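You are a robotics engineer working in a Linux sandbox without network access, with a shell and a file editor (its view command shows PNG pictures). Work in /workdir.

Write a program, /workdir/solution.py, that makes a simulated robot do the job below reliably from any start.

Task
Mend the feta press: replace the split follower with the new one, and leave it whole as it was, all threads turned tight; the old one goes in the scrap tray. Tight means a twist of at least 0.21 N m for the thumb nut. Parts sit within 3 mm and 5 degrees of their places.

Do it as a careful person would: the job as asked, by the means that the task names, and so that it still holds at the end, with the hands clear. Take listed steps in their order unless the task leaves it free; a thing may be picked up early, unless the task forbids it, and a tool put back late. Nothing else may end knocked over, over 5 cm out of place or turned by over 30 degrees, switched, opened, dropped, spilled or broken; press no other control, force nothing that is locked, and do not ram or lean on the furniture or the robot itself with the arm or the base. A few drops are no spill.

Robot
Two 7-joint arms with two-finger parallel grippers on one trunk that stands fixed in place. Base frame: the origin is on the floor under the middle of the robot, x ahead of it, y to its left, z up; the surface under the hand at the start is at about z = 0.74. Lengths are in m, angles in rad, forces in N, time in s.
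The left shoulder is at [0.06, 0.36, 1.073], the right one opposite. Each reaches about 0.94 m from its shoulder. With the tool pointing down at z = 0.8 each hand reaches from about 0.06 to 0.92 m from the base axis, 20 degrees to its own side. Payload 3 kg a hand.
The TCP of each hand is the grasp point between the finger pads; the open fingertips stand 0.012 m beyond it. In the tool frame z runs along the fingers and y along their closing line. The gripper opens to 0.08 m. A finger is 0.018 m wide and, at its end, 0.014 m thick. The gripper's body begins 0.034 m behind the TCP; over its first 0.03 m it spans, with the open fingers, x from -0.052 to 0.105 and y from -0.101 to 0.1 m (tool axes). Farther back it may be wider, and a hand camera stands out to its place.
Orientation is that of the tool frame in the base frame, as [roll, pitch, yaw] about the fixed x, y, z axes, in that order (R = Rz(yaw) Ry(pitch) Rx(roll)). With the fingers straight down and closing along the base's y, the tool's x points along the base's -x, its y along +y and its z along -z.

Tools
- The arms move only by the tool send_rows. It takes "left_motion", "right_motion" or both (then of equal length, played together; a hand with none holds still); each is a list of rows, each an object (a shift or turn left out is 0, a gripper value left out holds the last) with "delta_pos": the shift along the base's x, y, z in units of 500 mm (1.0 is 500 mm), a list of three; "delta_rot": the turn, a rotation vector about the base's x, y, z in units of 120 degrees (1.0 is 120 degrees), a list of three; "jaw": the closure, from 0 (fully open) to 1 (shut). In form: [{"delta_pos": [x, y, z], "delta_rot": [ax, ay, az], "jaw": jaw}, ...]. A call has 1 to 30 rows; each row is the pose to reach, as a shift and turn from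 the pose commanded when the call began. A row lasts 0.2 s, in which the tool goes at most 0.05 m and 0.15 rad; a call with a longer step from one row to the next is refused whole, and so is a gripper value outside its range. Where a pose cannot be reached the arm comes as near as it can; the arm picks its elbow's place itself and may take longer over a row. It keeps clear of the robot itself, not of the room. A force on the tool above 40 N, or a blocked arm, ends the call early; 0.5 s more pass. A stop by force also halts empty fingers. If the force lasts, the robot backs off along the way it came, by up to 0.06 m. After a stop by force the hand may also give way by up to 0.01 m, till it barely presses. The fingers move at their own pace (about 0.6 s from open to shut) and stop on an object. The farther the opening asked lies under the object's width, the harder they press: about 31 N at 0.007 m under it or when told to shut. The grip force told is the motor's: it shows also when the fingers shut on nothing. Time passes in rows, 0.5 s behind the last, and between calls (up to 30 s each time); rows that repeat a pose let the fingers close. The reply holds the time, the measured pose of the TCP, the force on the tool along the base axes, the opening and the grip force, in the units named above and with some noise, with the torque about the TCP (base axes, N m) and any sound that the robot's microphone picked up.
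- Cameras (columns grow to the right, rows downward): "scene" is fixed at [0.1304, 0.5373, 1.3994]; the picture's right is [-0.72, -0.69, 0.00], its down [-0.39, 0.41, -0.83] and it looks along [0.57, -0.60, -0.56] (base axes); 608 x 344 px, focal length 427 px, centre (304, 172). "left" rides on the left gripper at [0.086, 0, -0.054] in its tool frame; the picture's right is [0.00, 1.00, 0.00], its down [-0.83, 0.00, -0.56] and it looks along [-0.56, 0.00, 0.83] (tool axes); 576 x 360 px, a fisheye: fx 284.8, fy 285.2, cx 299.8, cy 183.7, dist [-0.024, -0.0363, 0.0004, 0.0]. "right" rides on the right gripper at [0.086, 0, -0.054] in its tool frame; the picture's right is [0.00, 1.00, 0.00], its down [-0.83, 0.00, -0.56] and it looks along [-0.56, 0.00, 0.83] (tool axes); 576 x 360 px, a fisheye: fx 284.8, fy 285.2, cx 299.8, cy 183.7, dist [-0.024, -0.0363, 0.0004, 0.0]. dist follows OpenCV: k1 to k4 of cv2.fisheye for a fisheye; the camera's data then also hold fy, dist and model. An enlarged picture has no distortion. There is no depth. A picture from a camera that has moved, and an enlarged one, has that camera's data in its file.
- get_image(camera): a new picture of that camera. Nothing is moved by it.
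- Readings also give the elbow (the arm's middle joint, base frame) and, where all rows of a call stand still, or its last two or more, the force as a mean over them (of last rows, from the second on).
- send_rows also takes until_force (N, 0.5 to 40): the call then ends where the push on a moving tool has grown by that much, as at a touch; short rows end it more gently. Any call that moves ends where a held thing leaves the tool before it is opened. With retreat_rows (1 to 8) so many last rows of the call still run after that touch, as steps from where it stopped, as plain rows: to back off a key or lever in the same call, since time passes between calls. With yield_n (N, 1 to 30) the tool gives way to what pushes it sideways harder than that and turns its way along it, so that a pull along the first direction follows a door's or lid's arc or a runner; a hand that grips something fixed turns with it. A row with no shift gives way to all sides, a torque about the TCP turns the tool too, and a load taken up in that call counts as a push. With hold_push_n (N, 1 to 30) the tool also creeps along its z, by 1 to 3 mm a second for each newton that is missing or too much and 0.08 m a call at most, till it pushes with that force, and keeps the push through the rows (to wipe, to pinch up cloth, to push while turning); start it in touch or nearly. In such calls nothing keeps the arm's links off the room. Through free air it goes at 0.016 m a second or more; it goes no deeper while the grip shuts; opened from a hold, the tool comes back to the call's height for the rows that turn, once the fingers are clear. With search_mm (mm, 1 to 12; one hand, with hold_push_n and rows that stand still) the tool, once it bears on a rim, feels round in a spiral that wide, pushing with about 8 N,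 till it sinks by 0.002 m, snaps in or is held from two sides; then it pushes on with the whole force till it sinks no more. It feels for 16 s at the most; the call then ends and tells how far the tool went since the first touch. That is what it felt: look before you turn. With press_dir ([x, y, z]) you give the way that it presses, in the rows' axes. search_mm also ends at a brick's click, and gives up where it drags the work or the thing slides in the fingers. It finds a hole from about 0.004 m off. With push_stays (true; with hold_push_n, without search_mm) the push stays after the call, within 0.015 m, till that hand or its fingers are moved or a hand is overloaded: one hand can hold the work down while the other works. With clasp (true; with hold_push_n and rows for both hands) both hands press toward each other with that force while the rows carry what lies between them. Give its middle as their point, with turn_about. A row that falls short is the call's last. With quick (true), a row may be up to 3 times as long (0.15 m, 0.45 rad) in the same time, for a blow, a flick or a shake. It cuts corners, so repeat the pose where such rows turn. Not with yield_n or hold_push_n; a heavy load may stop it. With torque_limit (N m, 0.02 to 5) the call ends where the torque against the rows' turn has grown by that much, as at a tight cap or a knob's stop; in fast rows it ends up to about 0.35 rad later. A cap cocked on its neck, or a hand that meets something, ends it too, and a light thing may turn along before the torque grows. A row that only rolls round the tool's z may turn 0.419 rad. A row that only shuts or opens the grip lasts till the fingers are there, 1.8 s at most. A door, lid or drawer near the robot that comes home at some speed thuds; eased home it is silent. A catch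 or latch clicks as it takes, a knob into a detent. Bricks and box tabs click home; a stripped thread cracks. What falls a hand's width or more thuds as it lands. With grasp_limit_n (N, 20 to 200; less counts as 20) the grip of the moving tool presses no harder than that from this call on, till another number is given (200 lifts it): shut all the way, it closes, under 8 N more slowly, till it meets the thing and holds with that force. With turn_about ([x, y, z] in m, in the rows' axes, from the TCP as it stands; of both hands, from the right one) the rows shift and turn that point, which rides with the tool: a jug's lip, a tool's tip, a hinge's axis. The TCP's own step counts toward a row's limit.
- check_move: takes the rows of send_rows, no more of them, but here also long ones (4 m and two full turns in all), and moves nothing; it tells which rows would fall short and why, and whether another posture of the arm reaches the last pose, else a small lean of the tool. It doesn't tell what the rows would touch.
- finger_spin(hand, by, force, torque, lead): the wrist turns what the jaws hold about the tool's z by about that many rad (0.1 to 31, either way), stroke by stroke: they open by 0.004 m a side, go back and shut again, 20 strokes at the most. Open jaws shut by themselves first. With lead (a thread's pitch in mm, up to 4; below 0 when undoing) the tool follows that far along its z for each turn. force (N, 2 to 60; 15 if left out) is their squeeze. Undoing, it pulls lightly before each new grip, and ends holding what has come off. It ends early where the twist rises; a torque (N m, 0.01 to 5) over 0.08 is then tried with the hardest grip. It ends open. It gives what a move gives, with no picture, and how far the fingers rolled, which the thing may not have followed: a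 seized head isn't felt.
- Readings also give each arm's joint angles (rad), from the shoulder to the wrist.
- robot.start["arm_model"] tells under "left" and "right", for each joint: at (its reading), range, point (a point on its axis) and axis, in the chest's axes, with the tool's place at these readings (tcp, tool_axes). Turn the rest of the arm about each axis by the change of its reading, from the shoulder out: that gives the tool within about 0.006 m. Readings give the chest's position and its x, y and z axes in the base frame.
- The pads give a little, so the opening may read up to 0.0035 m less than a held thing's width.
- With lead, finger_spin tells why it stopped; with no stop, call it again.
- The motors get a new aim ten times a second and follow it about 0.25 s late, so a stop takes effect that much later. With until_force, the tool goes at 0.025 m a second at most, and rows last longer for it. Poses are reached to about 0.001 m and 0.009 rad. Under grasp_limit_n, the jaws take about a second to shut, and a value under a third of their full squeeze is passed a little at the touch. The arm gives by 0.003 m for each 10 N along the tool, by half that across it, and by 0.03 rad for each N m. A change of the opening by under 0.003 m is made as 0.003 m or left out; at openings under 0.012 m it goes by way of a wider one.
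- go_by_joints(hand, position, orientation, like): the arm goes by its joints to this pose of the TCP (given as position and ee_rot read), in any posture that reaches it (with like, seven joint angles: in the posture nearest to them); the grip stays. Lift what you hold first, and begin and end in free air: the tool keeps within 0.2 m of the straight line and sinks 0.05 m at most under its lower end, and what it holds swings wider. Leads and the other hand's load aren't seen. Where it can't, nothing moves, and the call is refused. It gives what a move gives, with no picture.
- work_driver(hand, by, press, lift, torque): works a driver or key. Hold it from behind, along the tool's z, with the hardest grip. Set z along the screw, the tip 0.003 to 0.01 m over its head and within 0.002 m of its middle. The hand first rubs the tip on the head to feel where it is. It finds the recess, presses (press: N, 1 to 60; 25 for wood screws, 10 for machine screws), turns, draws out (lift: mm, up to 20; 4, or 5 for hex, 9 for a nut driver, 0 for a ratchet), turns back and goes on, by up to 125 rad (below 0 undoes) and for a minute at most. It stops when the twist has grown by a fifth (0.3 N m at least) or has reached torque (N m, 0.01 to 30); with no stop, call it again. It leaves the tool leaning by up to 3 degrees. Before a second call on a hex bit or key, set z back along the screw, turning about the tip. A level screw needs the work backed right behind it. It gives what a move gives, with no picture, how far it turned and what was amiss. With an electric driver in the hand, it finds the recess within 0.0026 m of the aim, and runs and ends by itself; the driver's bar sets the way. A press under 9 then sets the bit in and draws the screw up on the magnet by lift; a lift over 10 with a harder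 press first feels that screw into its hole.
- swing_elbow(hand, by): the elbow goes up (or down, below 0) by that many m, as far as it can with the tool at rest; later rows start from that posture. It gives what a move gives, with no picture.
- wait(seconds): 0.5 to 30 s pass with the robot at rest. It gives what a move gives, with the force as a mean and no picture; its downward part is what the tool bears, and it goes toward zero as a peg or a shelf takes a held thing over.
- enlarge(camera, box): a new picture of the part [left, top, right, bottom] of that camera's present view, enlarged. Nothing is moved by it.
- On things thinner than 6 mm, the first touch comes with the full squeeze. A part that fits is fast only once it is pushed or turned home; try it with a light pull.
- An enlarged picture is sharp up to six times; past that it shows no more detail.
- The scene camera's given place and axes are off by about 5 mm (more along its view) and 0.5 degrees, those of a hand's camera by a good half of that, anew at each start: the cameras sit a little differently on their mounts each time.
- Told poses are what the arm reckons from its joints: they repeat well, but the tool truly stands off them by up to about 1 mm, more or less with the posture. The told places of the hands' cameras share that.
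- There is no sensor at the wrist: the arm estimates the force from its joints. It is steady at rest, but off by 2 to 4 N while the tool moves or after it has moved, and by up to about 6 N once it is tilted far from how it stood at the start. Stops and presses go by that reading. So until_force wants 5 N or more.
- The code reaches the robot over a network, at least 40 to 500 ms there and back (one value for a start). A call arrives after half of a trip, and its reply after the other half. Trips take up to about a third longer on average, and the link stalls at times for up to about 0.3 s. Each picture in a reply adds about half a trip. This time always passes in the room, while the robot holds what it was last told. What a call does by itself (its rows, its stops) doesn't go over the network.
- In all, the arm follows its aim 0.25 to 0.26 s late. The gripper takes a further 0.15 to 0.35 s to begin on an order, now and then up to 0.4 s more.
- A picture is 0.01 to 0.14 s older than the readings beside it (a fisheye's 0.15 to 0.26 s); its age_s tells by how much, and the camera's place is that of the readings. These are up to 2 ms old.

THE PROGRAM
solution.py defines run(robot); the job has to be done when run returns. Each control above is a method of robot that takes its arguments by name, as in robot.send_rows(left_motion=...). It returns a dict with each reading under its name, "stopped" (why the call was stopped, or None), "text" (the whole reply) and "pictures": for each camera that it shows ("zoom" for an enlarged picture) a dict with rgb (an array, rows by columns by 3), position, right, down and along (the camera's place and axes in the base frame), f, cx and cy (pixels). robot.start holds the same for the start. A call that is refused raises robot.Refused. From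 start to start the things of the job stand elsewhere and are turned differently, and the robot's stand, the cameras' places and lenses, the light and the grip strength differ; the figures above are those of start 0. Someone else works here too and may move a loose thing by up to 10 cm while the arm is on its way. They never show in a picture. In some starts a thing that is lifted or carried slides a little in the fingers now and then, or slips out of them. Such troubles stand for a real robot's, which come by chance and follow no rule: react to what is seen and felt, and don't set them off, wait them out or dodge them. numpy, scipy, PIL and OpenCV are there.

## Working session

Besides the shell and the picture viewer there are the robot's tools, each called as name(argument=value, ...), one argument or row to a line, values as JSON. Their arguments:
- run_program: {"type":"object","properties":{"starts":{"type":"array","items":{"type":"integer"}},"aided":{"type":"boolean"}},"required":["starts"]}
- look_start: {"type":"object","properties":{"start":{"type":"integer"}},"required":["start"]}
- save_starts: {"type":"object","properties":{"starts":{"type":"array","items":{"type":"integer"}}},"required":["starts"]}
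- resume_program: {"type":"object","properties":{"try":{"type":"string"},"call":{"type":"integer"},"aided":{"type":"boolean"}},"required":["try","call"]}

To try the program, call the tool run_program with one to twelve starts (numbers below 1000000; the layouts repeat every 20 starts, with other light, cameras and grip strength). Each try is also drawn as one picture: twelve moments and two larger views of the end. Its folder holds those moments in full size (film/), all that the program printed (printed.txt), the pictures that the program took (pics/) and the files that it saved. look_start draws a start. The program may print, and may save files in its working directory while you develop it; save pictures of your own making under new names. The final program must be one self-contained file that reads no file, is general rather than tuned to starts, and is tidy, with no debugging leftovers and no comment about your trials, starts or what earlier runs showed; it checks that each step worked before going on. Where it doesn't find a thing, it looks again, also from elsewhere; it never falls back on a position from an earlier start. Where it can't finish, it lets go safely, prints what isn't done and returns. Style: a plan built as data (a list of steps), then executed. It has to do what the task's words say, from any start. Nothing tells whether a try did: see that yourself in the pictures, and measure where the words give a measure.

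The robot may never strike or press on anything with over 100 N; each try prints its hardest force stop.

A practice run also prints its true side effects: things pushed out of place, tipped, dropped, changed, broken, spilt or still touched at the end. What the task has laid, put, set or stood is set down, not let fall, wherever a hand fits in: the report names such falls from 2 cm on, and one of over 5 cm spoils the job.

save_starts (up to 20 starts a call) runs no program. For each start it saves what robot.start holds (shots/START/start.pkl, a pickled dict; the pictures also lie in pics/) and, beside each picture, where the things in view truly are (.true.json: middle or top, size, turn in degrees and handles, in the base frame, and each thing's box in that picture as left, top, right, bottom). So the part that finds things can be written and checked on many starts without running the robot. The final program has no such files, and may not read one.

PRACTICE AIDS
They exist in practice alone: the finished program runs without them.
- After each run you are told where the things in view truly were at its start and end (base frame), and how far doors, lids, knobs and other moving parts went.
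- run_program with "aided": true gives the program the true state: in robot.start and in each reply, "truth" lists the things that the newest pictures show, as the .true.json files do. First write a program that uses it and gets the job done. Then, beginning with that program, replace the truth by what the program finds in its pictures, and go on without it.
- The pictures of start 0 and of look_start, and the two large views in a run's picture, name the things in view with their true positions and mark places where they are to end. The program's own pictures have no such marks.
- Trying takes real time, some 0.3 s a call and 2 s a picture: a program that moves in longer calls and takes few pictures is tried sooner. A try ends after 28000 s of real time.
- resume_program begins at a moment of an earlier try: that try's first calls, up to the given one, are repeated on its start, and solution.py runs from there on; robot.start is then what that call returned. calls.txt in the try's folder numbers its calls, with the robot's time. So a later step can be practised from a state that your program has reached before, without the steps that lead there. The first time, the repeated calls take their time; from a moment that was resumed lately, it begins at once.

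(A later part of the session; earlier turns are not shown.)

```bash
cd /workdir; cat src/e_arm.py src/f_scene.py src/h_plan.py
```

```text
# ---------------------------------------------------------------- moving

FULL_OPENING = 0.08
FINGERTIP = 0.012
REACH = 0.765


def down(yaw=0.0, lean=0.0):
    """The tool pointing down. At yaw 0 its camera is on the robot's side; a lean raises the camera."""
    return turn(yaw) @ np.diag([-1.0, 1.0, -1.0]) @ spin([0, lean, 0])


def heading(tool):
    return wrap(tool.yaw + np.pi)


def hand_shape(opening):
    """Fingers and palm in the tool's frame, as they stand in the camera's way."""
    half = opening / 2 / MM
    return Shape([box(20, 16, -10, 12.5, y=side * (half + 7.5)) for side in (1, -1)]
                 + [box(24, 30, -40, -10, y=side * (half + 16)) for side in (1, -1)]
                 + [box(66, 202, -64, -34)])


def hand_points(opening):
    """Points on the fingers, the palm and the wrist, in the tool's frame."""
    half = opening / 2 / MM
    finger = np.vstack([grid([-9, 0, 9], half + np.array([0, 7, 14]), [12]),
                        grid([-11, 0, 11], half + np.array([8, 18, 28]), [-12])])
    return MM * np.vstack([finger, finger * [1, -1, 1],
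                           grid(np.linspace(-33, 33, 9), np.linspace(-101, 101, 26), [-34, -64]),
                           grid(np.linspace(-52, 105, 21), np.linspace(-30, 30, 8), [-34, -64]),
                           grid(np.linspace(-55, 55, 8), np.linspace(-55, 55, 8), [-110, -160])])


class Arm:
    """One arm with its camera. aim is the pose last commanded; grip is the held thing's pose in the tool."""

    def __init__(self, robot, hand):
        self.robot, self.hand, self.reply = robot, hand, robot.start
        self.side = 1 if hand == "left" else -1
        model = robot.start["arm_model"][hand]
        self.shoulder = np.array(model["point"][0])
        self.wrist_middle = np.mean(model["range"][6])
        self.aim = self.tool
        self.lens = robot.start["pictures"][hand]
        self.camera = self.tool.inverse() * View(self.lens).camera
        self.mount = np.zeros(6)
        self.held = self.grip = None

    def read(self, name):
        return np.array(self.reply[f"{self.hand}_{name}"])

    @property
    def tool(self):
        return Pose(self.read("position"), Rotation.from_euler("xyz", self.read("ee_rot")).as_matrix())

    @property
    def opening(self):
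        return float(self.read("grip_width"))

    @property
    def yaw(self):
        return heading(self.aim)

    @property
    def middle_yaw(self):
        """The yaw at which the wrist joint stands in the middle of its range."""
        return self.yaw + self.side * (self.wrist_middle - self.read("joint angles")[6])

    def within_reach(self, point):
        """The point, drawn toward the shoulder if it lies too far out."""
        out = at_height(point - self.shoulder, 0)
        return point - out * max(0.0, 1 - REACH / np.linalg.norm(out))

    def send(self, steps, opening=None, **options):
        """One call: first the fingers, then the (shift, turn) steps from the aim. Returns why it fell short."""
        rows = [] if opening is None else [{"jaw": float(np.clip(1 - opening / FULL_OPENING, 0, 1))}]
        rows += [{"delta_pos": (shift / 0.5).tolist(), "delta_rot": (swing / np.radians(120)).tolist()}
                 for shift, swing in steps]
        self.reply = self.robot.send_rows(**{f"{self.hand}_motion": rows}, **options)
        if steps:
            self.aim = Pose(self.aim.p + steps[-1][0], spin(steps[-1][1]) @ self.aim.R)
        stopped = self.reply["stopped"]
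        if not stopped and np.linalg.norm(self.tool.p - self.aim.p) > 5 * MM:
            stopped = "the hand fell short of its aim"
        if stopped:
            self.aim = self.tool
        self.feel_load()
        return stopped

    def feel_load(self):
        """Note it if the held thing is gone."""
        if self.held and self.opening < self.held.kind.width / 2:
            thing, self.held = self.held, None
            thing.pose, thing.astray = self.tool * self.grip, True
            raise Trouble(f"the {thing.name} has slipped from the {self.hand} hand")

    def go(self, target, opening=None, step=0.04, **options):
        """Move straight to the target, turning the way that the wrist joint allows."""
        start = self.aim
        change = target.R @ start.R.T
        twist = np.arctan2(change[1, 0] - change[0, 1], change[0, 0] + change[1, 1])
        spare = self.middle_yaw - self.yaw
        twist = spare + wrap(twist - spare)
        shift, swing = target.p - start.p, rotvec(change @ turn(-twist))
        count = int(np.ceil(max(1, np.linalg.norm(shift) / step, (abs(twist) + np.linalg.norm(swing)) / 0.14)))
        path = [Pose(start.p + share * shift, spin(share * swing) @ turn(share * twist) @ start.R)
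                for share in np.arange(1, count + 1) / count]
        for first in range(0, count, 22):
            steps = [(pose.p - self.aim.p, rotvec(pose.R @ self.aim.R.T)) for pose in path[first:first + 22]]
            steps += steps[-1:] * (first + 22 >= count)
            stopped = self.send(steps, None if first else opening, **options)
            if stopped:
                return stopped
        return None

    def move(self, target, opening=None, **options):
        """As go, where nothing ought to be met."""
        stopped = self.go(target, opening, **options)
        if stopped:
            raise Trouble(f"the {self.hand} hand was stopped: {stopped}")

    def rise(self, by, **options):
        self.move(self.aim.shifted(by * UP), **options)

    def settle(self, target, tolerance=0.4 * MM):
        """Move to the target and trim away what the joints' readings show to be left."""
        for _ in range(3):
            self.move(target)
            miss, skew = self.tool.p - target.p, rotvec(self.tool.R @ target.R.T)
            if np.hypot(*miss[:2]) < tolerance and np.linalg.norm(skew) < 0.012:
                return
            self.aim = Pose(target.p + 0.7 * miss, spin(0.7 * skew) @ target.R)
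        self.aim = target

    def roll(self, by, rise=0.0, opening=None, rate=0.4, **options):
        """Turn about the tool's own axis, anticlockwise as seen from above."""
        count = int(np.ceil(abs(by) / rate)) or 1
        axis = -self.aim.R[:, 2]
        return self.send([(share * rise * axis, share * by * axis) for share in np.arange(1, count + 1) / count],
                         opening, **options)

    def fingers(self, opening, **options):
        self.send([], opening, **options)

    def pause(self):
        self.reply = self.robot.wait(seconds=0.5)
        self.feel_load()

    def steady(self, name):
        """The upright part of the force or the torque, with the arm at rest."""
        readings = []
        for _ in range(3):
            self.pause()
            readings.append(self.read(name)[2])
        return float(np.mean(readings))

    def look(self):
        return View(self.robot.get_image(camera=self.hand)["pictures"][self.hand], self.mount)

    def look_closely(self, points, margin):
        """An enlarged view of the points and so much round them, or None if they are out of sight."""
        camera = self.tool * self.camera
        axes = dict(zip(("right", "down", "along"), camera.R.T))
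        wide = View({**self.lens, "position": camera.p, **axes}, self.mount)
        pixels, border = wide.project(points), margin / wide.pixel_size(points.mean(0))
        low, high = pixels.min(0) - border, pixels.max(0) + border
        middle, half = (low + high) / 2, max(40, (high - low).max() / 2)
        size = wide.picture["rgb"].shape[1::-1]
        low, high = np.maximum(middle - half, 0), np.minimum(middle + half, size)
        if (high - low).min() < 40:
            return None
        reply = self.robot.enlarge(camera=self.hand, box=[int(edge) for edge in (*low, *high)])
        return View(reply["pictures"]["zoom"], self.mount)

    def calibrate(self, views, points, height):
        """Correct the camera's mount from views of one point of known height, seen at these places."""
        rows, misses = [], []
        for view, point in zip(views, points):
            ray = (point - view.eye) / np.linalg.norm(point - view.eye)
            weight = (np.eye(3) - np.outer(ray, ray)) / (0.25 * MM) + np.outer(ray, ray) / MM
            swing = np.cross(np.eye(3), view.camera.inverse()(point)).T
            rows.append(weight @ np.c_[view.camera.R, view.camera.R @ swing, -np.eye(3)])
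            misses.append(-weight @ point)
        prior = np.diag([1 / 0.003] * 3 + [1 / 0.005] * 3 + [0, 0, 1 / 0.0003])
        matrix = np.vstack([*rows, prior])
        wanted = np.concatenate([*misses, prior @ np.r_[-self.mount, 0, 0, height]])
        solution = np.linalg.lstsq(matrix, wanted, rcond=None)[0]
        if np.abs(matrix @ solution - wanted).max() > 8:
            raise Trouble(f"the {self.hand} camera's views do not agree")
        self.mount = self.mount + solution[:6]
        return solution[6:]


# ---------------------------------------------------------------- what is known of the things

TABLE = 0.74
SIDES = {"left": 1, "right": -1}
THREAD_LENGTH = 7 * MM
TOPPLED = 0.3
GOOD_FIT = 0.5
FLAT = [0.02, 0.02, 0, 0, 0, 0.2]
FREE = [0.01, 0.01, 0.004, 0.04, 0.04, 0.1]
FALLEN = [0.02, 0.02, 0.001, 0.04, 0.04, 0.3]
IN_HAND = [0.006, 0.002, 0.006, 0.01, 0.1, 0.02]


@dataclass(eq=False)
class Thing:
    """One thing of the job.

    seat: its place on the press's base. berth: how far to the press's left it is set aside.
    astray: it has fallen or toppled, and has not been stood up again.
    """
    name: str
    kind: Kind
    seat: np.ndarray = None
    seated: bool = False
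    berth: float = 0.0
    pose: Pose = None
    astray: bool = False

    @property
    def middle(self):
        return self.pose(self.kind.height / 2 * UP)


class Scene:
    def __init__(self):
        def part(name, kind, y, z, **more):
            return Thing(name, kind, np.array([0.0, y, z]) * MM, **{"seated": True, **more})

        self.board, self.base, self.tray = Thing("board", BOARD), Thing("press", BASE), Thing("scrap tray", TRAY)
        self.hoop = part("hoop", HOOP, 0, 20)
        self.studs = {name: part(f"{name} stud", STUD, side * STUD_SPAN, 158) for name, side in SIDES.items()}
        parts = [part("split follower", FOLLOWER, 0, 20, berth=0.3),
                 part("new follower", FOLLOWER, 0, 20, berth=-0.3, seated=False),
                 part("crossbar", BAR, 0, 110)]
        for name, side in SIDES.items():
            parts += [part(f"{name} spacer", SPACER, side * STUD_SPAN, 126, berth=side * 0.16),
                      part(f"{name} nut", NUT, side * STUD_SPAN, 146, berth=side * 0.24)]
        self.parts = {thing.name: thing for thing in parts}

    @property
    def assembled(self):
        return [thing for thing in (self.hoop, *self.parts.values()) if thing.seated]

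    @property
    def top(self):
        """The height that a hand or its load must clear to pass over the press."""
        return TABLE + BOARD.height + BASE.height + NUT.height

    def seat_of(self, thing):
        return self.base.pose * Pose(thing.seat)

    def landing_of(self, thing):
        """Where the part comes to rest when it is put on the press: a nut stays at the top of its thread."""
        return self.seat_of(thing).shifted(THREAD_LENGTH * (thing.kind is NUT) * UP)

    def sits(self, thing):
        """Does the part stand straight in its place on the press?"""
        miss = thing.pose.p - self.landing_of(thing).p
        return np.hypot(*miss[:2]) < 6 * MM and miss[2] < 2.5 * MM and thing.pose.tilt < 0.08

    def put(self, thing, pose):
        """Note where a thing is; the press and what sits on it go together."""
        if thing.seated and thing.kind in (STUD, NUT) and gap(pose.p, self.seat_of(thing).p) > 3 * MM:
            self.put(self.base, self.base.pose.shifted(at_height(pose.p - self.seat_of(thing).p, 0)))
        if thing is self.base:
            pose = Pose(pose.p, turn(wrap(pose.yaw, np.pi)))
            for part in (*self.assembled, *self.studs.values()):
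                height = pose(part.seat)[2] if part.pose is None else part.pose.p[2]
                part.pose = Pose(at_height(pose(part.seat), height), pose.R)
        thing.pose = pose

    def shape_of(self, thing):
        if thing is not self.base:
            return thing.kind.shape
        solids = [solid for part in self.assembled for solid in part.kind.shape.solids_at(part.seat)]
        return replace(BASE.shape, solids=BASE.shape.solids + solids)

    def others(self, thing):
        """Everything of known place that stands above the board, but for this thing."""
        own = [thing, *(self.assembled if thing is self.base else ())]
        return [other for other in (self.base, self.hoop, self.tray, *self.parts.values())
                if other.pose is not None and other not in own]

    def screens(self, arm, thing):
        if arm.held:
            arm.held.pose = arm.tool * arm.grip
        return [(hand_shape(arm.opening), arm.tool)] + [
            (other.kind.shape, other.pose) for other in self.others(thing) if other is not self.tray]

    def clearance(self, points, thing):
        return min(solid.clearance(other.pose.inverse()(points))
                   for other in (self.board, *self.others(thing)) for solid in other.kind.shape.solids)

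    def floor(self, point, thing):
        """The height on which a loose thing rests at this point."""
        if thing is self.board:
            return TABLE
        for ground, thickness in ((self.base, 20 * MM), (self.tray, 4 * MM), (self.board, BOARD.height)):
            if ground.pose is not None and ground is not thing and (ground is self.board or thing.seat is not None):
                if ground.kind.shape.solids[0].outside(ground.pose.inverse()(point[None]))[0] < 0:
                    return ground.pose.p[2] + thickness
        return TABLE

    def grounded(self, thing, pose, eye):
        """The pose slid along the line of sight until the thing stands on something."""
        ray = pose(thing.kind.height / 2 * UP) - eye
        lowest = pose.p[2] - thing.kind.shape.depth(pose.R)
        return pose.shifted(ray * (self.floor(pose.p, thing) - lowest) / ray[2])

    def seek(self, arm, thing, centre, reach, yaw=0.0, spread=np.pi):
        """Search a wide picture round the centre, and check the likely places in an enlarged one."""
        view, kind = arm.look(), thing.kind
        shape, screens = self.shape_of(thing), self.screens(arm, thing)
        size = max(np.max(solid.half) for solid in shape.solids)
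        spread = min(spread, kind.period / 2)
        yaws = yaw + np.linspace(-spread, spread, 2 * int(np.ceil(spread * size / (2.5 * kind.grain))) + 1)
        rotations = [turn(angle) for angle in yaws] + kind.attitudes() * thing.astray
        guesses = [kind.resting(at_height(centre, TABLE + BOARD.height / 2), rotation) for rotation in rotations]
        fits = [view.refine(shape, self.grounded(thing, pose, view.eye), FLAT, 1.5 * kind.grain, screens)
                for pose in view.search(shape, guesses, reach, kind.grain, screens, keep=6 + 24 * thing.astray)]
        tried = [other.pose.p for other in self.others(thing) if thing.name in self.parts and other.name in self.parts]
        for fit in sorted(fits, key=lambda fit: -fit.support):
            if fit.support > GOOD_FIT and all(gap(fit.pose.p, point) > 0.02 for point in tried):
                tried.append(fit.pose.p)
                if (self.identify if thing.astray else self.gauge)(arm, thing, fit.pose):
                    return True
        return False

    def measure(self, arm, thing, guesses, freedom, reach, axes=np.eye(3), plane=(0, 1)):
        """Fit the thing in an enlarged picture, within reach of the guesses. Returns view and fit, or None."""
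        shape, screens = self.shape_of(thing), self.screens(arm, thing)
        view = arm.look_closely(shape.outline(guesses[0], arm.tool(arm.camera.p), coarse=2.5)[0], reach + 2 * MM)
        if view is None:
            return None
        grain = min(0.7 * shape.step, 2 * MM)
        likely = view.search(shape, guesses, reach, grain, screens, axes[list(plane)], keep=2 + len(guesses) // 2)
        fits = [view.refine(shape, pose, freedom, 2 * grain, screens, axes) for pose in likely]
        fit = max(fits, key=lambda fit: fit.support, default=None)
        return (view, fit) if fit and fit.support > GOOD_FIT else None

    def gauge(self, arm, thing, guess=None, reach=0.012):
        """Measure a standing thing near where it is thought to be, and note its pose."""
        guess = guess or thing.pose
        level = turn(guess.yaw) if guess.tilt < TOPPLED else guess.R
        guesses = [Pose(guess.p, turn(skew) @ level) for skew in ([0, -0.04, 0.04] if thing.kind.period else [0])]
        loose = thing.name in self.parts and not (thing.seated and thing.kind is FOLLOWER)
        seen = self.measure(arm, thing, guesses, FREE if loose else FLAT, reach)
        if seen:
            self.put(thing, seen[1].pose)
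        return seen is not None

    def identify(self, arm, thing, guess):
        """Measure a fallen thing, whichever way up it may lie, and note its pose."""
        middle = guess(thing.kind.height / 2 * UP)
        ground = at_height(middle, self.floor(middle, thing))
        rotations = [turn(guess.yaw), *thing.kind.attitudes()]
        seen = self.measure(arm, thing, [thing.kind.resting(ground, rotation) for rotation in rotations], FALLEN, 0.015)
        if seen:
            self.put(thing, seen[1].pose)
        return seen is not None

    def gauge_held(self, arm):
        """Measure how the held thing sits between the fingers."""
        tool = arm.tool
        for leans, reach in (([0], 0.004), ([0, -0.1, 0.1, -0.2, 0.2, -0.35, 0.35], 0.015)):
            guesses = [tool * Pose(np.zeros(3), spin([0, lean, 0])) * arm.grip for lean in leans]
            seen = self.measure(arm, arm.held, guesses, IN_HAND, reach, tool.R.T, (0, 2))
            if seen:
                arm.held.pose, arm.grip = seen[1].pose, tool.inverse() * seen[1].pose
                return True
        return False


# ---------------------------------------------------------------- the plan

ATTEMPTS = 4
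RECOVERIES = 8
PLAN = [
    ("find the press, the tray and the new follower", Job.survey),
    ("check the right hand's camera", Job.calibrate, "right"),
    ("check the left hand's camera", Job.calibrate, "left"),
    ("unscrew the left thumb nut", Job.take_off, "left nut"),
    ("unscrew the right thumb nut", Job.take_off, "right nut"),
    ("take off the right spacer", Job.take_off, "right spacer"),
    ("take off the left spacer", Job.take_off, "left spacer"),
    ("take off the crossbar", Job.take_off, "crossbar"),
    ("put the split follower in the scrap tray", Job.scrap, "split follower"),
    ("put the new follower in the hoop", Job.put_on, "new follower"),
    ("put the crossbar back", Job.put_on, "crossbar"),
    ("put the left spacer back", Job.put_on, "left spacer"),
    ("put the right spacer back", Job.put_on, "right spacer"),
    ("screw on the right thumb nut", Job.run_down, "right nut", 0.0),
    ("screw on the left thumb nut", Job.run_down, "left nut", 1.2 * MM),
    ("tighten the left thumb nut", Job.tighten, "left nut"),
    ("tighten the right thumb nut", Job.tighten, "right nut"),
    ("take the hands away", Job.withdraw),
]


def attempt(robot, action, *arguments):
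    """Try one action; says what went wrong, if anything did."""
    try:
        action(*arguments)
        return True
    except (Trouble, robot.Refused) as trouble:
        print(f"Trouble: {trouble}")
        return False


def carry_out(robot, job, action, arguments):
    """Do one step of the plan, tidying up and trying again where it fails."""
    for _ in range(ATTEMPTS):
        if attempt(robot, action, job, *arguments):
            return True
        if not any(attempt(robot, job.recover) for _ in range(RECOVERIES)):
            break
    return False


def run(robot):
    job = Job(robot)
    for index, (_, action, *arguments) in enumerate(PLAN):
        if not carry_out(robot, job, action, arguments):
            attempt(robot, job.withdraw)
            print("Not done: " + "; ".join(step[0] for step in PLAN[index:]) + ".")
            return
    print("The press has its new follower and is tight again; the split one is in the scrap tray.")
```

```bash
cd /workdir; cat dev.py chaos.py; ls runs/012_start10 | head -30; wc -l runs/012_start10/log.txt
```

```text
# ================= development hooks
import pickle as _pk, time as _tm, traceback as _tb
_L=None; _N=[0]; _J=[None]; _TR=[None]
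def _log(*a):
    global _L
    if _L is None: _L=open('log.txt','w')
    j=_J[0]; t=max(x.reply['time'] for x in j.arms.values()) if j else 0
    print('%6.1f'%t,*a,file=_L,flush=True)
def _r(v,k=1000,d=1): return np.round(np.asarray(v)*k,d).tolist()
def _draw(view,shape,pose,screens,name,text):
    im=view.picture['rgb'][:,:,::-1].copy()
    if pose is not None:
        for u in view.project(shape.outline(pose,view.eye,screens)[0]): cv2.circle(im,tuple(np.clip(u*16,-1e6,1e6).astype(int).tolist()),18,(0,0,255),-1,cv2.LINE_AA,4)
    cv2.putText(im,text,(4,im.shape[0]-8),0,0.8,(0,255,0),2); cv2.imwrite(name+'.jpg',im,[1,80])
class _Rob:
    def __init__(s,r): s.r=r; s.start=r.start; s.Refused=r.Refused; s.n=0
    def __getattr__(s,k):
        def f(**kw):
            s.n+=1; o=getattr(s.r,k)(**kw)
            if o.get('truth'): _TR[0]=o['truth']
            h=[l for l in o['text'].split('\n') if 'heard' in l]
            if h: _log('   HEARD',h)
            return o
        return f
_init=Job.__init__
def _ji(s,robot): _init(s,_Rob(robot)); _J[0]=s
Job.__init__=_ji
_send=Arm.send
def _s(s,steps,opening=None,**kw):
    st=_send(s,steps,opening,**kw); t=s.tool
    _log('  #%d'%s.robot.n,s.hand[0],'n%d'%len(steps),'' if opening is None else 'o%.0f'%(opening*1000),_r(t.p),'y%.2f'%s.yaw,'e',_r(t.p-s.aim.p),'F',s.read('force').tolist(),'Tz',s.read('wrist_torque')[2],'w%.1f'%(s.opening*1000),'j7 %.2f'%s.read('joint angles')[6],('STOP '+st[:150]) if st else '')
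    return st
Arm.send=_s
_ref=View.refine; _last=[]
def _rf(v,shape,pose,freedom,slack,screens=(),axes=np.eye(3)):
    f=_ref(v,shape,pose,freedom,slack,screens,axes); _last.append((v,shape,f,screens)); return f
View.refine=_rf
_lc=Arm.look_closely; _lk=Arm.look; _V=[None]
def _lc2(s,*a): _V[0]=_lc(s,*a); return _V[0]
def _lk2(s): _V[0]=_lk(s); _V.append(_V[0]); return _V[0]
Arm.look_closely=_lc2; Arm.look=_lk2
_NAMES={'nut':'thumb nut','spacer':'nylon spacer','hoop':'cheese hoop','press':'press base','board':'press board'}
def _truth(thing,p):
    if not _TR[0]: return ''
    n=_NAMES.get(thing.name.split()[-1],thing.name); c=[t for t in _TR[0] if t['name']==n and 'centre' in t]
    if not c: return ''
    t=min(c,key=lambda t:gap(t['centre'],p)); return 'TRUE d%s tilt %s'%(_r(p-np.array(t['centre'])),t['tilt'])
def _dump(name,view,arm,thing,sc,**kw):
    _pk.dump(dict(pic=view.picture,mount=arm.mount,tool=(arm.tool.p,arm.tool.R),opening=arm.opening,thing=thing.name,truth=_TR[0],
        things={t.name:(t.pose.p,t.pose.R,t.seated) for t in [sc.board,sc.base,sc.tray,sc.hoop,*sc.studs.values(),*sc.parts.values()] if t.pose is not None},**kw),open(name+'.pkl','wb'))
_me=Scene.measure
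def _m(s,arm,thing,guesses,*a,**k):
    _last.clear(); r=_me(s,arm,thing,guesses,*a,**k); _N[0]+=1; name='%03d_%s_%s'%(_N[0],arm.hand[0],thing.name.replace(' ','_'))
    if not _last:
        _log(' GAUGE',name,'nothing')
        if _V[0] is not None: _draw(_V[0],None,None,(),name+'_X','none')
        return r
    v,sh,f,scr=max(_last,key=lambda x:x[2].support)
    _log(' GAUGE',name,'OK' if r else 'FAIL','%.2f'%f.support,_r(f.pose.p),'d',_r(f.pose.p-guesses[0].p),'yaw %.1f tilt %.1f'%(np.degrees(f.pose.yaw),np.degrees(f.pose.tilt)),
         ('grip %s'%_r(arm.tool.inverse()(f.pose.p))) if arm.held is thing else '',_truth(thing,f.pose(thing.kind.height/2*UP)))
    _draw(v,sh,f.pose,scr,name+('' if r else '_X'),'%.2f'%f.support)
    if f.support<0.6: _dump(name,v,arm,thing,s,guess=(guesses[0].p,guesses[0].R))
    return r
Scene.measure=_m
_se=Scene.seek
def _sk(s,arm,thing,centre,*a,**k):
    _N[0]+=1; name='%03d_%s_seek_%s'%(_N[0],arm.hand[0],thing.name.replace(' ','_')); t0=_tm.process_time()
    r=_se(s,arm,thing,centre,*a,**k); v=_V.pop()
    _log(' SEEK',name,r,_r(thing.pose.p) if r else '','cpu %.1f'%(_tm.process_time()-t0))
    _draw(v,s.shape_of(thing),thing.pose if r else None,(),name,str(r)); _dump(name,v,arm,thing,s,centre=centre)
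    return r
Scene.seek=_sk
_ca=Arm.calibrate
def _c(s,*a): r=_ca(s,*a); _log(' MOUNT',s.hand,_r(s.mount),_r(r)); return r
Arm.calibrate=_c
_wr=Job.wring
def _w(s,arm):
    r=_wr(s,arm); g=arm.robot.get_image(camera=arm.hand).get('truth') if r else None
    _log(' WRING %.2f'%r,[(t['centre'],t['yaw']) for t in (g or []) if t['name'] in('thumb nut','press base')])
    if r: print('wring %.2f'%r)
    return r
Job.wring=_w
_sy=Arm.steady
def _y(s,n): r=_sy(s,n); _log('   steady',n,'%.2f'%r); return r
Arm.steady=_y
_at=attempt
def attempt(robot,action,*a):
    _log('STEP',action.__name__,*a[1:])
    def act(*b):
        try: return action(*b)
        except Exception as e: _log('TROUBLE',repr(e)[:300], '' if isinstance(e,Trouble) else _tb.format_exc()); raise
    return _at(robot,act,*a)


# ================= staged drops, to practise the recovery
_LAY={0:(.636,-.04),1:(.55,.136),2:(.689,.029),3:(.651,.048),4:(.623,.015),5:(.58,-.038),6:(.607,.071),7:(.604,-.05),8:(.604,-.053),9:(.62,-.021),10:(.604,-.075),11:(.603,-.047),12:(.604,.161),13:(.575,.132),14:(.61,.01),15:(.579,-.124),16:(.605,-.05),17:(.612,.076),18:(.63,.034),19:(.665,-.078)}
# name: (x, y in the press's frame, height, yaw, lean)
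_DROPS={
 0:{'left nut':(-.2,.1,.86,0,1.9),'right nut':(-.1,-.12,.957,0,1.2),'right spacer':(-.2,-.1,.86,.5,1.5),'left spacer':(0.004,.08,.945,0,0)},
 1:{'left nut':(-.004,.079,.945,0,0),'right nut':(-.22,-.1,.87,0,2.2),'right spacer':(0.005,-.075,.945,0,0),'left spacer':(-.1,.05,.957,0,1.0)},
 3:{'left nut':(-.04,.06,.957,0,0),'right nut':(0.0,-.082,.945,0,0),'right spacer':(-.04,-.07,.957,0,0),'left spacer':(-.25,.1,.957,0,1.4)},
 17:{'left nut':(0.006,.075,.945,0,0),'right nut':(-.2,-.1,.86,0,1.5),'right spacer':(-.1,-.12,.957,0,.6),'crossbar':(-.09,0,.957,None,0)},
}
_TODO=[{}]
_ch=Job.check_hold
def _chk(s,arm):
    _ch(s,arm); d=_TODO[0].pop(arm.held.name,None)
    if d:
        x,y,z,yaw,lean=d; p=at_height(s.scene.base.pose([x,y,0]),z); thing=arm.held
        _log('DROP',thing.name,d); yaw=arm.yaw if yaw is None else yaw
        if lean>.9:
            yaw=arm.side*np.pi/2+yaw*0 if 0 else -arm.side*2.6
            s.travel(arm,Pose(at_height(p,1.0),down(yaw))); arm.go(Pose(at_height(p,1.0),down(yaw,lean))); arm.go(Pose(at_height(p,max(z,.9)),down(yaw,lean)))
        else: s.travel(arm,Pose(p,down(yaw,lean)))
        arm.held=None; arm.fingers(0.06); 
        if lean>.9: arm.go(arm.aim.shifted(0.1*UP)); arm.go(Pose(arm.aim.p,down(yaw))); arm.go(Pose(arm.aim.p,down(0)))
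        arm.held=thing; arm.fingers(0)
Job.check_hold=_chk
_run=run
def run(robot):
    T=[t for t in robot.start.get('truth',[]) if t['name']=='press base']
    key=min(_LAY,key=lambda k:gap(_LAY[k],T[0]['centre'])) if T else None
    if key in _DROPS:
        _TODO[0]=_DROPS[key]; del PLAN[8:-1]
    _run(robot)
001_l_seek_board.jpg
001_l_seek_board.pkl
002_l_board.jpg
003_l_seek_press.jpg
003_l_seek_press.pkl
004_l_press.jpg
005_l_seek_scrap_tray.jpg
005_l_seek_scrap_tray.pkl
006_l_scrap_tray.jpg
007_r_seek_new_follower.jpg
007_r_seek_new_follower.pkl
008_r_new_follower.jpg
009_r_right_nut.jpg
010_r_right_nut.jpg
011_r_right_nut.jpg
012_r_right_nut.jpg
013_r_right_nut.jpg
014_r_right_nut.jpg
015_r_right_nut.jpg
016_r_right_nut.jpg
017_r_press.jpg
018_l_left_nut.jpg
019_l_left_nut.jpg
020_l_left_nut.jpg
021_l_left_nut.jpg
022_l_left_nut.jpg
023_l_left_nut.jpg
024_l_left_nut.jpg
025_l_press.jpg
026_l_left_nut.jpg
233 runs/012_start10/log.txt
```

```bash
cd /workdir; grep -n "STEP\|TROUBLE" runs/012_start10/log.txt; sed -n '60,170p' runs/012_start10/log.txt | cut -c1-200
```

```text
1:   0.0 STEP survey
12:   3.9 STEP calibrate right
34:  55.4 STEP calibrate left
53:  84.9 STEP take_off left nut
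119: 207.7 STEP take_off right nut
154: 276.8 TROUBLE Trouble('the right hand was stopped: the hand fell short of its aim') 
155: 276.8 STEP recover
157: 279.3 STEP take_off right nut
159: 280.8 TROUBLE Trouble('the right hand was stopped: stopped in row 4 (right hand): the force on the tool passed its limit at 46 N (the readings are from after the stop); the commanded pose is now the measured one') 
160: 280.8 STEP recover
162: 283.3 STEP take_off right nut
194: 409.8 TROUBLE Trouble('the press was not found') 
195: 409.8 STEP recover
197: 419.5 STEP take_off right nut
229: 574.6 TROUBLE Trouble('the press was not found') 
230: 574.6 STEP recover
232: 586.6 STEP withdraw
  97.2   #54 l n9 o43 [598.3, -0.6, 909.3] y2.82 e [-0.5, -0.9, 0.4] F [-0.3, -0.7, -0.9] Tz -0.06 w43.0 j7 -2.48 
  97.2  GAUGE 028_l_left_nut OK 0.80 [600.2, 1.1, 894.7] d [1.5, 0.8, -0.2] yaw 3.1 tilt 0.4  TRUE d[0.1, 1.1, -0.3] tilt 0
  99.0   #56 l n0 o0 [598.6, -0.2, 909.1] y2.82 e [-0.2, -0.5, 0.2] F [-0.6, -1.2, -0.7] Tz -0.18 w29.3 j7 -2.47 
 101.7   #57 l n10  [599.6, -0.2, 910.4] y0.47 e [0.8, -0.5, 0.7] F [-0.8, -0.2, -1.2] Tz 0.0 w29.3 j7 1.14 
 104.9   #58 l n10 o43 [599.0, -0.4, 910.0] y2.86 e [0.2, -0.7, 0.3] F [0.3, 0.4, -0.9] Tz -0.08 w43.3 j7 -2.44 
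 104.9  GAUGE 029_l_left_nut OK 0.80 [600.1, 0.4, 895.7] d [-0.0, -0.7, 0.9] yaw 3.1 tilt 0.4  TRUE d[0.1, 0.4, -0.3] tilt 0
 107.3   #60 l n0 o0 [599.1, -0.3, 909.9] y2.86 e [0.3, -0.6, 0.2] F [0.0, 0.3, -0.4] Tz -0.1 w29.3 j7 -2.43 
 110.0   #61 l n10  [599.4, -0.2, 910.6] y0.50 e [0.6, -0.5, 0.1] F [-0.3, 0.3, -0.5] Tz -0.01 w29.3 j7 1.18 
 113.2   #62 l n10 o43 [598.9, -0.5, 911.0] y2.86 e [0.1, -0.8, 0.5] F [0.3, -0.1, -1.9] Tz -0.08 w43.3 j7 -2.45 
 113.2  GAUGE 030_l_left_nut OK 0.81 [600.5, 1.0, 896.4] d [0.4, 0.6, 0.8] yaw 3.1 tilt 0.5  TRUE d[0.5, 1.0, 0.4] tilt 0
 115.6   #64 l n0 o0 [599.1, -0.3, 911.0] y2.86 e [0.3, -0.6, 0.5] F [0.0, -0.9, -2.0] Tz -0.04 w29.3 j7 -2.44 
 118.3   #65 l n10  [599.3, 0.1, 911.8] y0.50 e [0.5, -0.2, 0.5] F [0.5, -0.2, -1.5] Tz -0.12 w29.3 j7 1.17 
 121.6   #66 l n10 o43 [598.9, -0.0, 911.5] y2.87 e [0.1, -0.3, 0.2] F [-0.4, 0.4, -0.6] Tz 0.01 w43.3 j7 -2.43 
 121.6  GAUGE 031_l_left_nut OK 0.81 [600.0, 0.5, 897.2] d [-0.5, -0.5, 0.7] yaw 3.1 tilt 0.4  TRUE d[-0.0, 0.5, 0.2] tilt 0
 124.2   #68 l n0 o0 [598.8, -0.0, 911.3] y2.87 e [0.0, -0.3, 0.0] F [0.3, 0.8, -1.0] Tz 0.01 w29.3 j7 -2.43 
 126.9   #69 l n10  [599.4, 0.1, 912.1] y0.51 e [0.6, -0.2, 0.0] F [1.2, 0.7, -1.5] Tz -0.02 w29.3 j7 1.18 
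 130.2   #70 l n10 o43 [598.8, 0.2, 912.2] y2.86 e [0.0, -0.1, 0.1] F [0.1, -0.6, -1.1] Tz 0.01 w43.3 j7 -2.45 
 130.2  GAUGE 032_l_left_nut OK 0.82 [599.6, 0.4, 897.7] d [-0.4, -0.1, 0.6] yaw 3.1 tilt 0.4  TRUE d[-0.5, 0.4, -0.3] tilt 0
 132.0   #72 l n0 o0 [598.9, -0.0, 912.1] y2.86 e [0.1, -0.3, 0.0] F [0.3, -0.4, -0.8] Tz 0.0 w29.3 j7 -2.44 
 134.7   #73 l n10  [599.4, -0.0, 912.9] y0.51 e [0.6, -0.3, 0.1] F [0.1, -0.7, -0.7] Tz 0.03 w29.3 j7 1.18 
 137.7   #74 l n10 o43 [598.9, -0.2, 913.2] y2.86 e [0.1, -0.5, 0.4] F [-0.8, -0.9, -0.8] Tz 0.07 w43.3 j7 -2.44 
 137.7  GAUGE 033_l_left_nut OK 0.81 [600.7, 1.3, 898.9] d [1.1, 1.0, 1.1] yaw 3.1 tilt 0.4  TRUE d[0.6, 1.3, -0.1] tilt 0
 139.8   #76 l n0 o0 [598.6, -0.2, 913.0] y2.86 e [-0.2, -0.5, 0.2] F [-0.6, 0.3, -0.9] Tz 0.01 w29.3 j7 -2.44 
 142.5   #77 l n10  [599.5, -0.2, 913.8] y0.51 e [0.7, -0.5, 0.2] F [2.3, 1.5, -1.0] Tz 0.04 w29.3 j7 1.19 
 145.8   #78 l n10 o43 [599.2, -0.8, 913.8] y2.85 e [0.4, -1.1, 0.2] F [0.4, 0.3, -1.3] Tz -0.01 w43.3 j7 -2.46 
 145.8  GAUGE 034_l_left_nut OK 0.80 [600.1, 0.5, 899.3] d [-0.6, -0.8, 0.5] yaw 3.1 tilt 0.4  TRUE d[0.1, 0.5, -0.7] tilt 0
 147.5   #80 l n0 o0 [599.4, -0.4, 913.8] y2.85 e [0.6, -0.7, 0.2] F [0.9, 1.8, -0.7] Tz -0.02 w29.3 j7 -2.45 
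 150.3   #81 l n10  [599.0, -0.2, 914.7] y0.50 e [0.2, -0.5, 0.3] F [0.2, -0.3, -1.2] Tz 0.02 w29.3 j7 1.17 
 153.4   #82 l n10 o43 [599.0, 0.0, 914.5] y2.86 e [0.2, -0.3, 0.1] F [1.1, -0.3, -1.3] Tz 0.02 w43.3 j7 -2.44 
 153.4  GAUGE 035_l_left_nut OK 0.82 [599.4, 0.2, 900.4] d [-0.7, -0.2, 1.0] yaw 3.1 tilt 0.1  TRUE d[-0.6, 0.2, 0.4] tilt 0
 155.6   #84 l n0 o0 [598.9, -0.2, 914.8] y2.86 e [0.1, -0.5, 0.4] F [0.8, -0.2, -0.6] Tz -0.04 w29.3 j7 -2.44 
 158.4   #85 l n10  [599.4, -0.1, 915.7] y0.51 e [0.6, -0.4, 0.5] F [0.3, -1.2, -1.2] Tz -0.01 w29.3 j7 1.17 
 161.5   #86 l n10 o43 [598.9, -0.7, 914.7] y2.87 e [0.1, -1.0, -0.5] F [0.0, -0.2, -0.3] Tz -0.08 w43.3 j7 -2.45 
 161.5  GAUGE 036_l_left_nut OK 0.82 [600.1, 0.9, 901.5] d [0.7, 0.6, 1.1] yaw 3.1 tilt 0.4  TRUE d[0.0, 0.9, 0.5] tilt 0
 163.3   #88 l n0 o0 [599.1, -0.0, 915.4] y2.87 e [0.3, -0.3, 0.2] F [0.3, 0.5, 0.0] Tz -0.14 w29.3 j7 -2.44 
 166.0   #89 l n10  [599.6, 0.1, 916.1] y0.51 e [0.8, -0.2, 0.1] F [-0.8, 0.1, 0.2] Tz 0.0 w29.3 j7 1.19 
 169.1   #90 l n10 o43 [599.5, 0.1, 915.9] y2.86 e [0.7, -0.2, -0.1] F [0.0, -0.3, -1.5] Tz -0.1 w43.3 j7 -2.46 
 169.1  GAUGE 037_l_left_nut OK 0.82 [599.9, 0.6, 901.9] d [-0.2, -0.2, 0.3] yaw 3.1 tilt 0.3  TRUE d[-0.2, 0.6, -0.1] tilt 0
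 171.3   #92 l n0 o0 [599.5, -0.1, 916.0] y2.86 e [0.7, -0.4, 0.0] F [-0.6, -0.7, -1.1] Tz -0.1 w29.3 j7 -2.46 
 174.0   #93 l n10  [599.3, 0.4, 916.5] y0.50 e [0.5, 0.1, -0.2] F [0.2, 0.4, -0.6] Tz 0.01 w29.3 j7 1.17 
 177.3   #94 l n10 o43 [598.4, -0.3, 917.0] y2.87 e [-0.4, -0.6, 0.3] F [1.4, -0.4, -1.2] Tz -0.01 w43.3 j7 -2.44 
 177.3  GAUGE 038_l_left_nut OK 0.82 [600.1, 1.9, 901.9] d [0.3, 1.2, 0.1] yaw 3.1 tilt 0.2  TRUE d[0.1, 0.9, -0.1] tilt 0
 179.1   #96 l n0 o0 [598.7, 0.0, 916.9] y2.87 e [-0.1, -0.3, 0.2] F [1.4, -0.5, -0.9] Tz 0.0 w29.3 j7 -2.44 
 182.7    steady force -0.77
 184.2   #100 l n4  [598.8, -0.3, 920.2] y2.87 e [0.0, -0.6, -0.5] F [1.4, -0.1, -1.6] Tz -0.02 w29.3 j7 -2.44 
 187.8    steady force -1.60
 189.1   #104 l n3  [598.7, -0.1, 930.1] y2.87 e [-0.1, -0.4, -0.5] F [0.6, 0.5, -1.9] Tz -0.1 w29.3 j7 -2.45 
 190.4   #105 l n3  [598.6, -0.2, 945.6] y2.87 e [-0.2, -0.5, -0.0] F [0.6, 0.6, -1.5] Tz -0.25 w29.3 j7 -2.46 
 190.4  GAUGE 039_l_left_nut OK 0.72 [598.5, 0.5, 930.4] d [-0.9, 0.9, -0.2] yaw 3.2 tilt 0.1 grip [-0.4, -0.6, 15.2] TRUE d[-0.5, 0.5, -0.6] tilt 0
 192.0   #107 l n2  [598.4, -0.2, 957.0] y2.87 e [-0.4, -0.5, -0.0] F [0.7, 0.1, -1.7] Tz -0.01 w29.3 j7 -2.47 
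 197.1   #108 l n22  [435.5, 147.6, 956.8] y-0.41 e [0.6, -1.2, -0.2] F [0.6, -0.6, -2.5] Tz 0.02 w29.3 j7 -0.10 
 198.6   #109 l n4  [412.6, 168.3, 957.2] y0.00 e [0.0, -0.7, 0.2] F [1.3, 0.3, -1.4] Tz 0.08 w29.3 j7 0.21 
 200.6   #110 l n6  [412.6, 168.4, 785.6] y0.00 e [0.0, -0.6, 0.4] F [-0.6, 1.3, -1.2] Tz -0.12 w29.3 j7 1.04 
 200.6  GAUGE 040_l_left_nut OK 0.70 [412.5, 169.1, 770.5] d [-0.5, 1.4, 0.1] yaw -161.3 tilt 0.1 grip [0.1, 0.7, 15.1] TRUE d[-0.5, 0.1, -0.5] tilt 0
 202.9   #112 l n6  [413.4, 167.1, 763.2] y0.00 e [0.4, -0.6, 0.1] F [0.3, 1.0, -0.5] Tz -0.12 w29.3 j7 1.13 
 204.9   #113 l n7  [413.8, 166.9, 754.5] y-0.00 e [0.0, 0.0, 0.0] F [-0.3, 0.4, 0.1] Tz 0.01 w29.3 j7 1.17 STOP stopped in row 7 (left hand): the force on the tool changed by as much as was asked; th
 206.2   #114 l n0 o47 [413.8, 166.8, 754.5] y-0.00 e [0.0, -0.1, 0.0] F [0.0, 0.5, -0.1] Tz 0.0 w47.3 j7 1.17 
 207.7   #115 l n4  [413.1, 166.9, 796.1] y-0.00 e [-0.7, 0.0, -0.4] F [0.9, -0.8, -1.6] Tz -0.1 w47.3 j7 0.99 
 207.7  GAUGE 041_l_left_nut OK 0.79 [413.7, 167.3, 740.2] d [0.0, -0.3, 0.8] yaw -161.3 tilt 0.3  TRUE d[-0.3, 0.3, 0.2] tilt 0
 207.7 STEP take_off right nut
 209.9   #117 l n5  [413.6, 166.7, 954.9] y-0.00 e [-0.2, -0.2, -0.1] F [-0.8, 0.0, -1.7] Tz -0.01 w47.3 j7 0.19 
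 212.4   #118 l n9  [419.9, 459.7, 1050.2] y0.00 e [-0.1, -0.3, 0.2] F [0.3, 0.6, -0.4] Tz -0.03 w47.3 j7 -0.42 
 216.0   #119 r n11 o51 [606.4, -149.1, 954.8] y-0.00 e [-0.8, 0.0, -0.2] F [0.4, -0.8, -0.2] Tz -0.11 w51.0 j7 0.49 
 217.1   #120 r n2  [606.6, -149.4, 950.7] y-0.00 e [-0.6, -0.3, -0.3] F [-0.3, -0.9, 0.7] Tz 0.09 w51.0 j7 0.49 
 217.1  GAUGE 042_r_right_nut OK 0.84 [607.1, -148.6, 895.2] d [-0.2, 0.5, 0.2] yaw 3.1 tilt 0.5  TRUE d[-0.9, 1.3, 0.2] tilt 0
 220.3   #122 r n10  [606.7, -148.9, 909.0] y-0.00 e [-0.5, -0.2, -0.2] F [0.0, -0.2, 1.6] Tz -0.03 w51.0 j7 0.53 
 220.3  GAUGE 043_r_right_nut OK 0.77 [606.7, -148.7, 895.1] d [-0.4, -0.1, -0.1] yaw 3.1 tilt 0.4  TRUE d[-1.3, 1.3, 0.1] tilt 0
 221.9   #124 r n2  [606.6, -148.9, 909.1] y-0.00 e [-0.2, -0.2, -0.0] F [0.1, -0.3, 1.5] Tz -0.03 w51.0 j7 0.53 
 223.4   #125 r n2 o43 [606.6, -148.8, 908.7] y-0.65 e [-0.2, -0.1, -0.4] F [-0.2, 1.3, 0.4] Tz 0.09 w43.0 j7 1.14 
 223.4  GAUGE 044_r_right_nut OK 0.72 [606.8, -148.1, 895.1] d [0.1, 0.6, -0.0] yaw 3.1 tilt 0.6  TRUE d[-1.2, 1.8, 0.1] tilt 0
 225.6   #127 r n0 o0 [606.7, -148.7, 908.7] y-0.65 e [-0.1, 0.0, -0.4] F [-0.4, 0.8, -0.1] Tz 0.07 w31.4 j7 1.14 
 228.3   #128 r n10  [606.7, -150.2, 909.4] y-3.01 e [-0.1, -1.5, -0.5] F [0.0, -4.9, -0.2] Tz -0.13 w29.3 j7 -2.47 
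 231.8   #129 r n10 o43 [606.3, -148.8, 909.9] y-0.37 e [-0.5, -0.1, 0.0] F [-0.2, 0.4, 0.9] Tz -0.04 w43.3 j7 0.89 
 231.8  GAUGE 045_r_right_nut OK 0.78 [604.2, -149.8, 895.7] d [-2.6, -1.7, 0.6] yaw 3.1 tilt 0.4  TRUE d[-0.8, 1.1, -0.3] tilt 0
 233.5   #131 r n0 o0 [606.4, -151.3, 909.5] y-0.37 e [-0.4, -2.6, -0.4] F [-2.2, -5.5, 1.4] Tz -0.02 w31.2 j7 0.88 
 236.2   #132 r n10  [605.7, -151.4, 910.2] y-2.73 e [-1.1, -2.7, -0.5] F [-4.0, -7.0, -0.7] Tz -0.02 w31.1 j7 -2.73 
 239.9   #133 r n10 o43 [606.3, -148.5, 911.2] y-0.35 e [-0.5, 0.2, 0.5] F [0.0, -0.3, 0.3] Tz -0.09 w43.1 j7 0.87 
 239.9  GAUGE 046_r_right_nut OK 0.76 [606.2, -150.5, 896.2] d [2.0, -0.6, 0.5] yaw 3.1 tilt 0.3  TRUE d[0.2, 0.6, 0.2] tilt 0
 242.2   #135 r n0 o0 [606.3, -151.4, 910.5] y-0.35 e [-0.5, -2.7, -0.2] F [-0.4, -6.5, 1.9] Tz -0.08 w31.2 j7 0.86 
 244.9   #136 r n10  [606.9, -151.3, 911.5] y-2.71 e [0.1, -2.6, 0.0] F [2.8, -3.3, 0.9] Tz 0.05 w31.2 j7 -2.75 
 248.4   #137 r n10 o43 [606.0, -149.1, 910.9] y-0.35 e [-0.8, -0.4, -0.6] F [2.2, 0.3, 0.7] Tz -0.03 w43.2 j7 0.86 
 248.4  GAUGE 047_r_right_nut OK 0.76 [605.4, -150.3, 897.7] d [-0.7, 0.1, 1.5] yaw 3.1 tilt 0.5  TRUE d[-0.5, 1.6, 0.7] tilt 0
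 250.6   #139 r n0 o0 [606.2, -152.0, 911.1] y-0.35 e [-0.6, -3.3, -0.4] F [0.4, -6.9, 0.2] Tz 0.11 w31.1 j7 0.85 
 253.3   #140 r n10  [606.9, -152.0, 911.6] y-2.71 e [0.1, -3.3, -0.6] F [1.3, -6.7, -0.1] Tz 0.02 w31.0 j7 -2.76 
 257.1   #141 r n10 o43 [606.5, -148.8, 911.9] y-0.36 e [-0.3, -0.1, -0.3] F [-0.3, -0.2, -0.7] Tz 0.02 w43.0 j7 0.87 
 257.1  GAUGE 048_r_right_nut OK 0.77 [606.0, -151.5, 898.1] d [0.5, -1.2, 0.4] yaw 3.1 tilt 0.4  TRUE d[0.0, 0.5, 0.1] tilt 0
 258.8   #143 r n0 o0 [606.3, -152.5, 911.5] y-0.36 e [-0.5, -3.8, -0.7] F [-1.6, -6.0, -0.1] Tz 0.0 w30.8 j7 0.86 
 261.5   #144 r n10  [606.6, -153.5, 912.6] y-2.72 e [-0.2, -4.8, -0.4] F [-3.1, -8.8, -0.4] Tz -0.02 w29.3 j7 -2.76 
 265.2   #145 r n10 o43 [605.8, -148.0, 913.2] y-0.38 e [-1.0, 0.7, 0.2] F [-1.1, -0.6, 0.5] Tz -0.09 w43.3 j7 0.88 
 265.2  GAUGE 049_r_right_nut OK 0.77 [607.6, -153.2, 898.8] d [1.6, -1.7, 0.7] yaw 3.1 tilt 0.4  TRUE d[-0.4, -0.2, -0.2] tilt 0
 266.9   #147 r n0 o0 [606.2, -152.4, 912.8] y-0.38 e [-0.6, -3.7, -0.2] F [-0.5, -8.6, 1.3] Tz -0.1 w29.1 j7 0.87 
 269.6   #148 r n10  [607.8, -153.1, 913.9] y-2.73 e [1.0, -4.4, 0.1] F [1.1, -10.1, 1.4] Tz -0.05 w29.1 j7 -2.76 
 270.9   #149 r n3  [605.6, -149.9, 955.3] y-2.73 e [-1.2, -1.2, 0.3] F [-0.8, -0.8, -11.0] Tz -0.08 w30.2 j7 -2.80 
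 276.8   #150 r n22 o51 [606.8, -155.4, 967.6] y0.57 e [0.0, 0.0, 0.0] F [-14.5, -13.5, 26.4] Tz 0.78 w50.7 j7 -0.08 STOP the hand fell short of its aim
 276.8 TROUBLE Trouble('the right hand was stopped: the hand fell short of its aim') 
 276.8 STEP recover
 279.3   #152 r n2 o51 [607.0, -155.7, 966.8] y0.57 e [0.2, -0.3, -0.8] F [-14.3, -13.6, 25.0] Tz 0.81 w50.7 j7 -0.08 
 279.3 STEP take_off right nut
 280.8   #153 r n6 o51 [610.0, -158.3, 967.7] y0.39 e [0.0, 0.0, 0.0] F [0.1, -6.5, 2.5] Tz 0.01 w50.3 j7 0.08 STOP stopped in row 4 (right hand): the force on the tool passed its limit at 46 N (the r
 280.8 TROUBLE Trouble('the right hand was stopped: stopped in row 4 (right hand): the force on the tool passed its limit at 46 N (the readings are from after the stop); the commanded pose is now the 
 280.8 STEP recover
 283.3   #155 r n2 o50 [609.9, -158.0, 967.7] y0.39 e [-0.1, 0.3, 0.0] F [-1.1, -6.6, 4.1] Tz 0.06 w50.3 j7 0.08 
 283.3 STEP take_off right nut
 285.2   #156 r n4 o51 [606.1, -150.9, 952.6] y-0.00 e [-1.6, 2.3, -2.2] F [0.5, -1.2, 0.7] Tz -0.09 w51.3 j7 0.50 
 285.2  GAUGE 050_r_right_nut FAIL 0.18 [600.2, -153.7, 897.7] d [-7.3, -0.5, -1.1] yaw 3.1 tilt 0.8  TRUE d[34.2, 21.4, -25.3] tilt 8
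 287.7   #158 r n4 o80 [541.0, -75.7, 1012.4] y0.00 e [-2.5, 2.6, -2.6] F [0.8, -0.3, -0.4] Tz 0.0 w80.0 j7 0.59 
 287.7  SEEK 051_r_seek_press False  cpu 4.3
 295.7   #160 r n13 o80 [603.3, -136.2, 1012.7] y1.60 e [-1.9, 2.1, -2.3] F [-1.5, -0.1, -0.1] Tz -0.03 w80.0 j7 -1.09 
 295.7  SEEK 052_r_seek_press False  cpu 4.3
 304.9   #162 r n19 o80 [564.0, -29.4, 1012.5] y-0.90 e [-2.2, 1.9, -2.5] F [-0.4, -0.5, -0.6] Tz 0.02 w80.0 j7 1.57 
 304.9  SEEK 053_r_seek_press False  cpu 4.1
```

```bash
cd /workdir; grep -n "STEP\|TROUBLE\|_press " runs/012_start9/log.txt | cut -c1-220
```

```text
1:   0.0 STEP survey
6:   3.9  GAUGE 004_l_press OK 0.68 [616.3, -19.6, 749.0] d [1.4, 0.5, 0.0] yaw 5.2 tilt 0.0  TRUE d[-3.7, 1.4, 0.0] tilt 0
7:   3.9  SEEK 003_l_seek_press True [616.3, -19.6, 749.0] cpu 11.7
12:   3.9 STEP calibrate right
31:  55.0  GAUGE 016_r_press OK 0.79 [619.9, -20.2, 749.0] d [0.2, -2.4, 0.0] yaw 5.1 tilt 0.0  TRUE d[-0.1, 0.8, 0.0] tilt 0
32:  55.0 STEP calibrate left
50:  86.8  GAUGE 024_l_press OK 0.78 [619.6, -19.7, 749.0] d [-0.4, 0.4, 0.0] yaw 4.9 tilt 0.0  TRUE d[-0.4, 1.3, 0.0] tilt 0
51:  86.8 STEP take_off left nut
119: 218.0 STEP take_off right nut
159: 296.8  GAUGE 051_r_press OK 0.66 [619.4, -68.4, 749.0] d [0.9, 0.2, 0.0] yaw 5.4 tilt 0.0  TRUE d[-1.6, 0.6, 0.0] tilt 0
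160: 296.8  SEEK 050_r_seek_press True [619.4, -68.4, 749.0] cpu 4.4
205: 384.0 STEP take_off right spacer
226: 414.8 STEP take_off left spacer
249: 449.6 STEP take_off crossbar
271: 484.6 STEP scrap split follower
296: 524.1 STEP put_on new follower
311: 546.8  GAUGE 090_r_press OK 0.70 [621.0, -69.7, 749.0] d [2.1, 1.9, 0.0] yaw 5.0 tilt 0.0  TRUE d[-0.0, 2.3, 0.0] tilt 0
321: 566.0 STEP put_on crossbar
347: 604.2 STEP put_on left spacer
373: 643.9 STEP put_on right spacer
396: 679.9 STEP run_down right nut 0.0
454: 795.1 TROUBLE Trouble('the right hand was stopped: the hand fell short of its aim') 
455: 795.1 STEP recover
457: 797.7 STEP run_down right nut 0.0
468: 814.5 STEP run_down left nut 0.0012
517: 913.6 TROUBLE Trouble('the hand was stopped while going round the left nut') 
518: 913.6 STEP recover
520: 916.4 STEP run_down left nut 0.0012
538: 951.3 STEP tighten left nut
662:1084.2 STEP tighten right nut
700:1142.1 STEP withdraw
```

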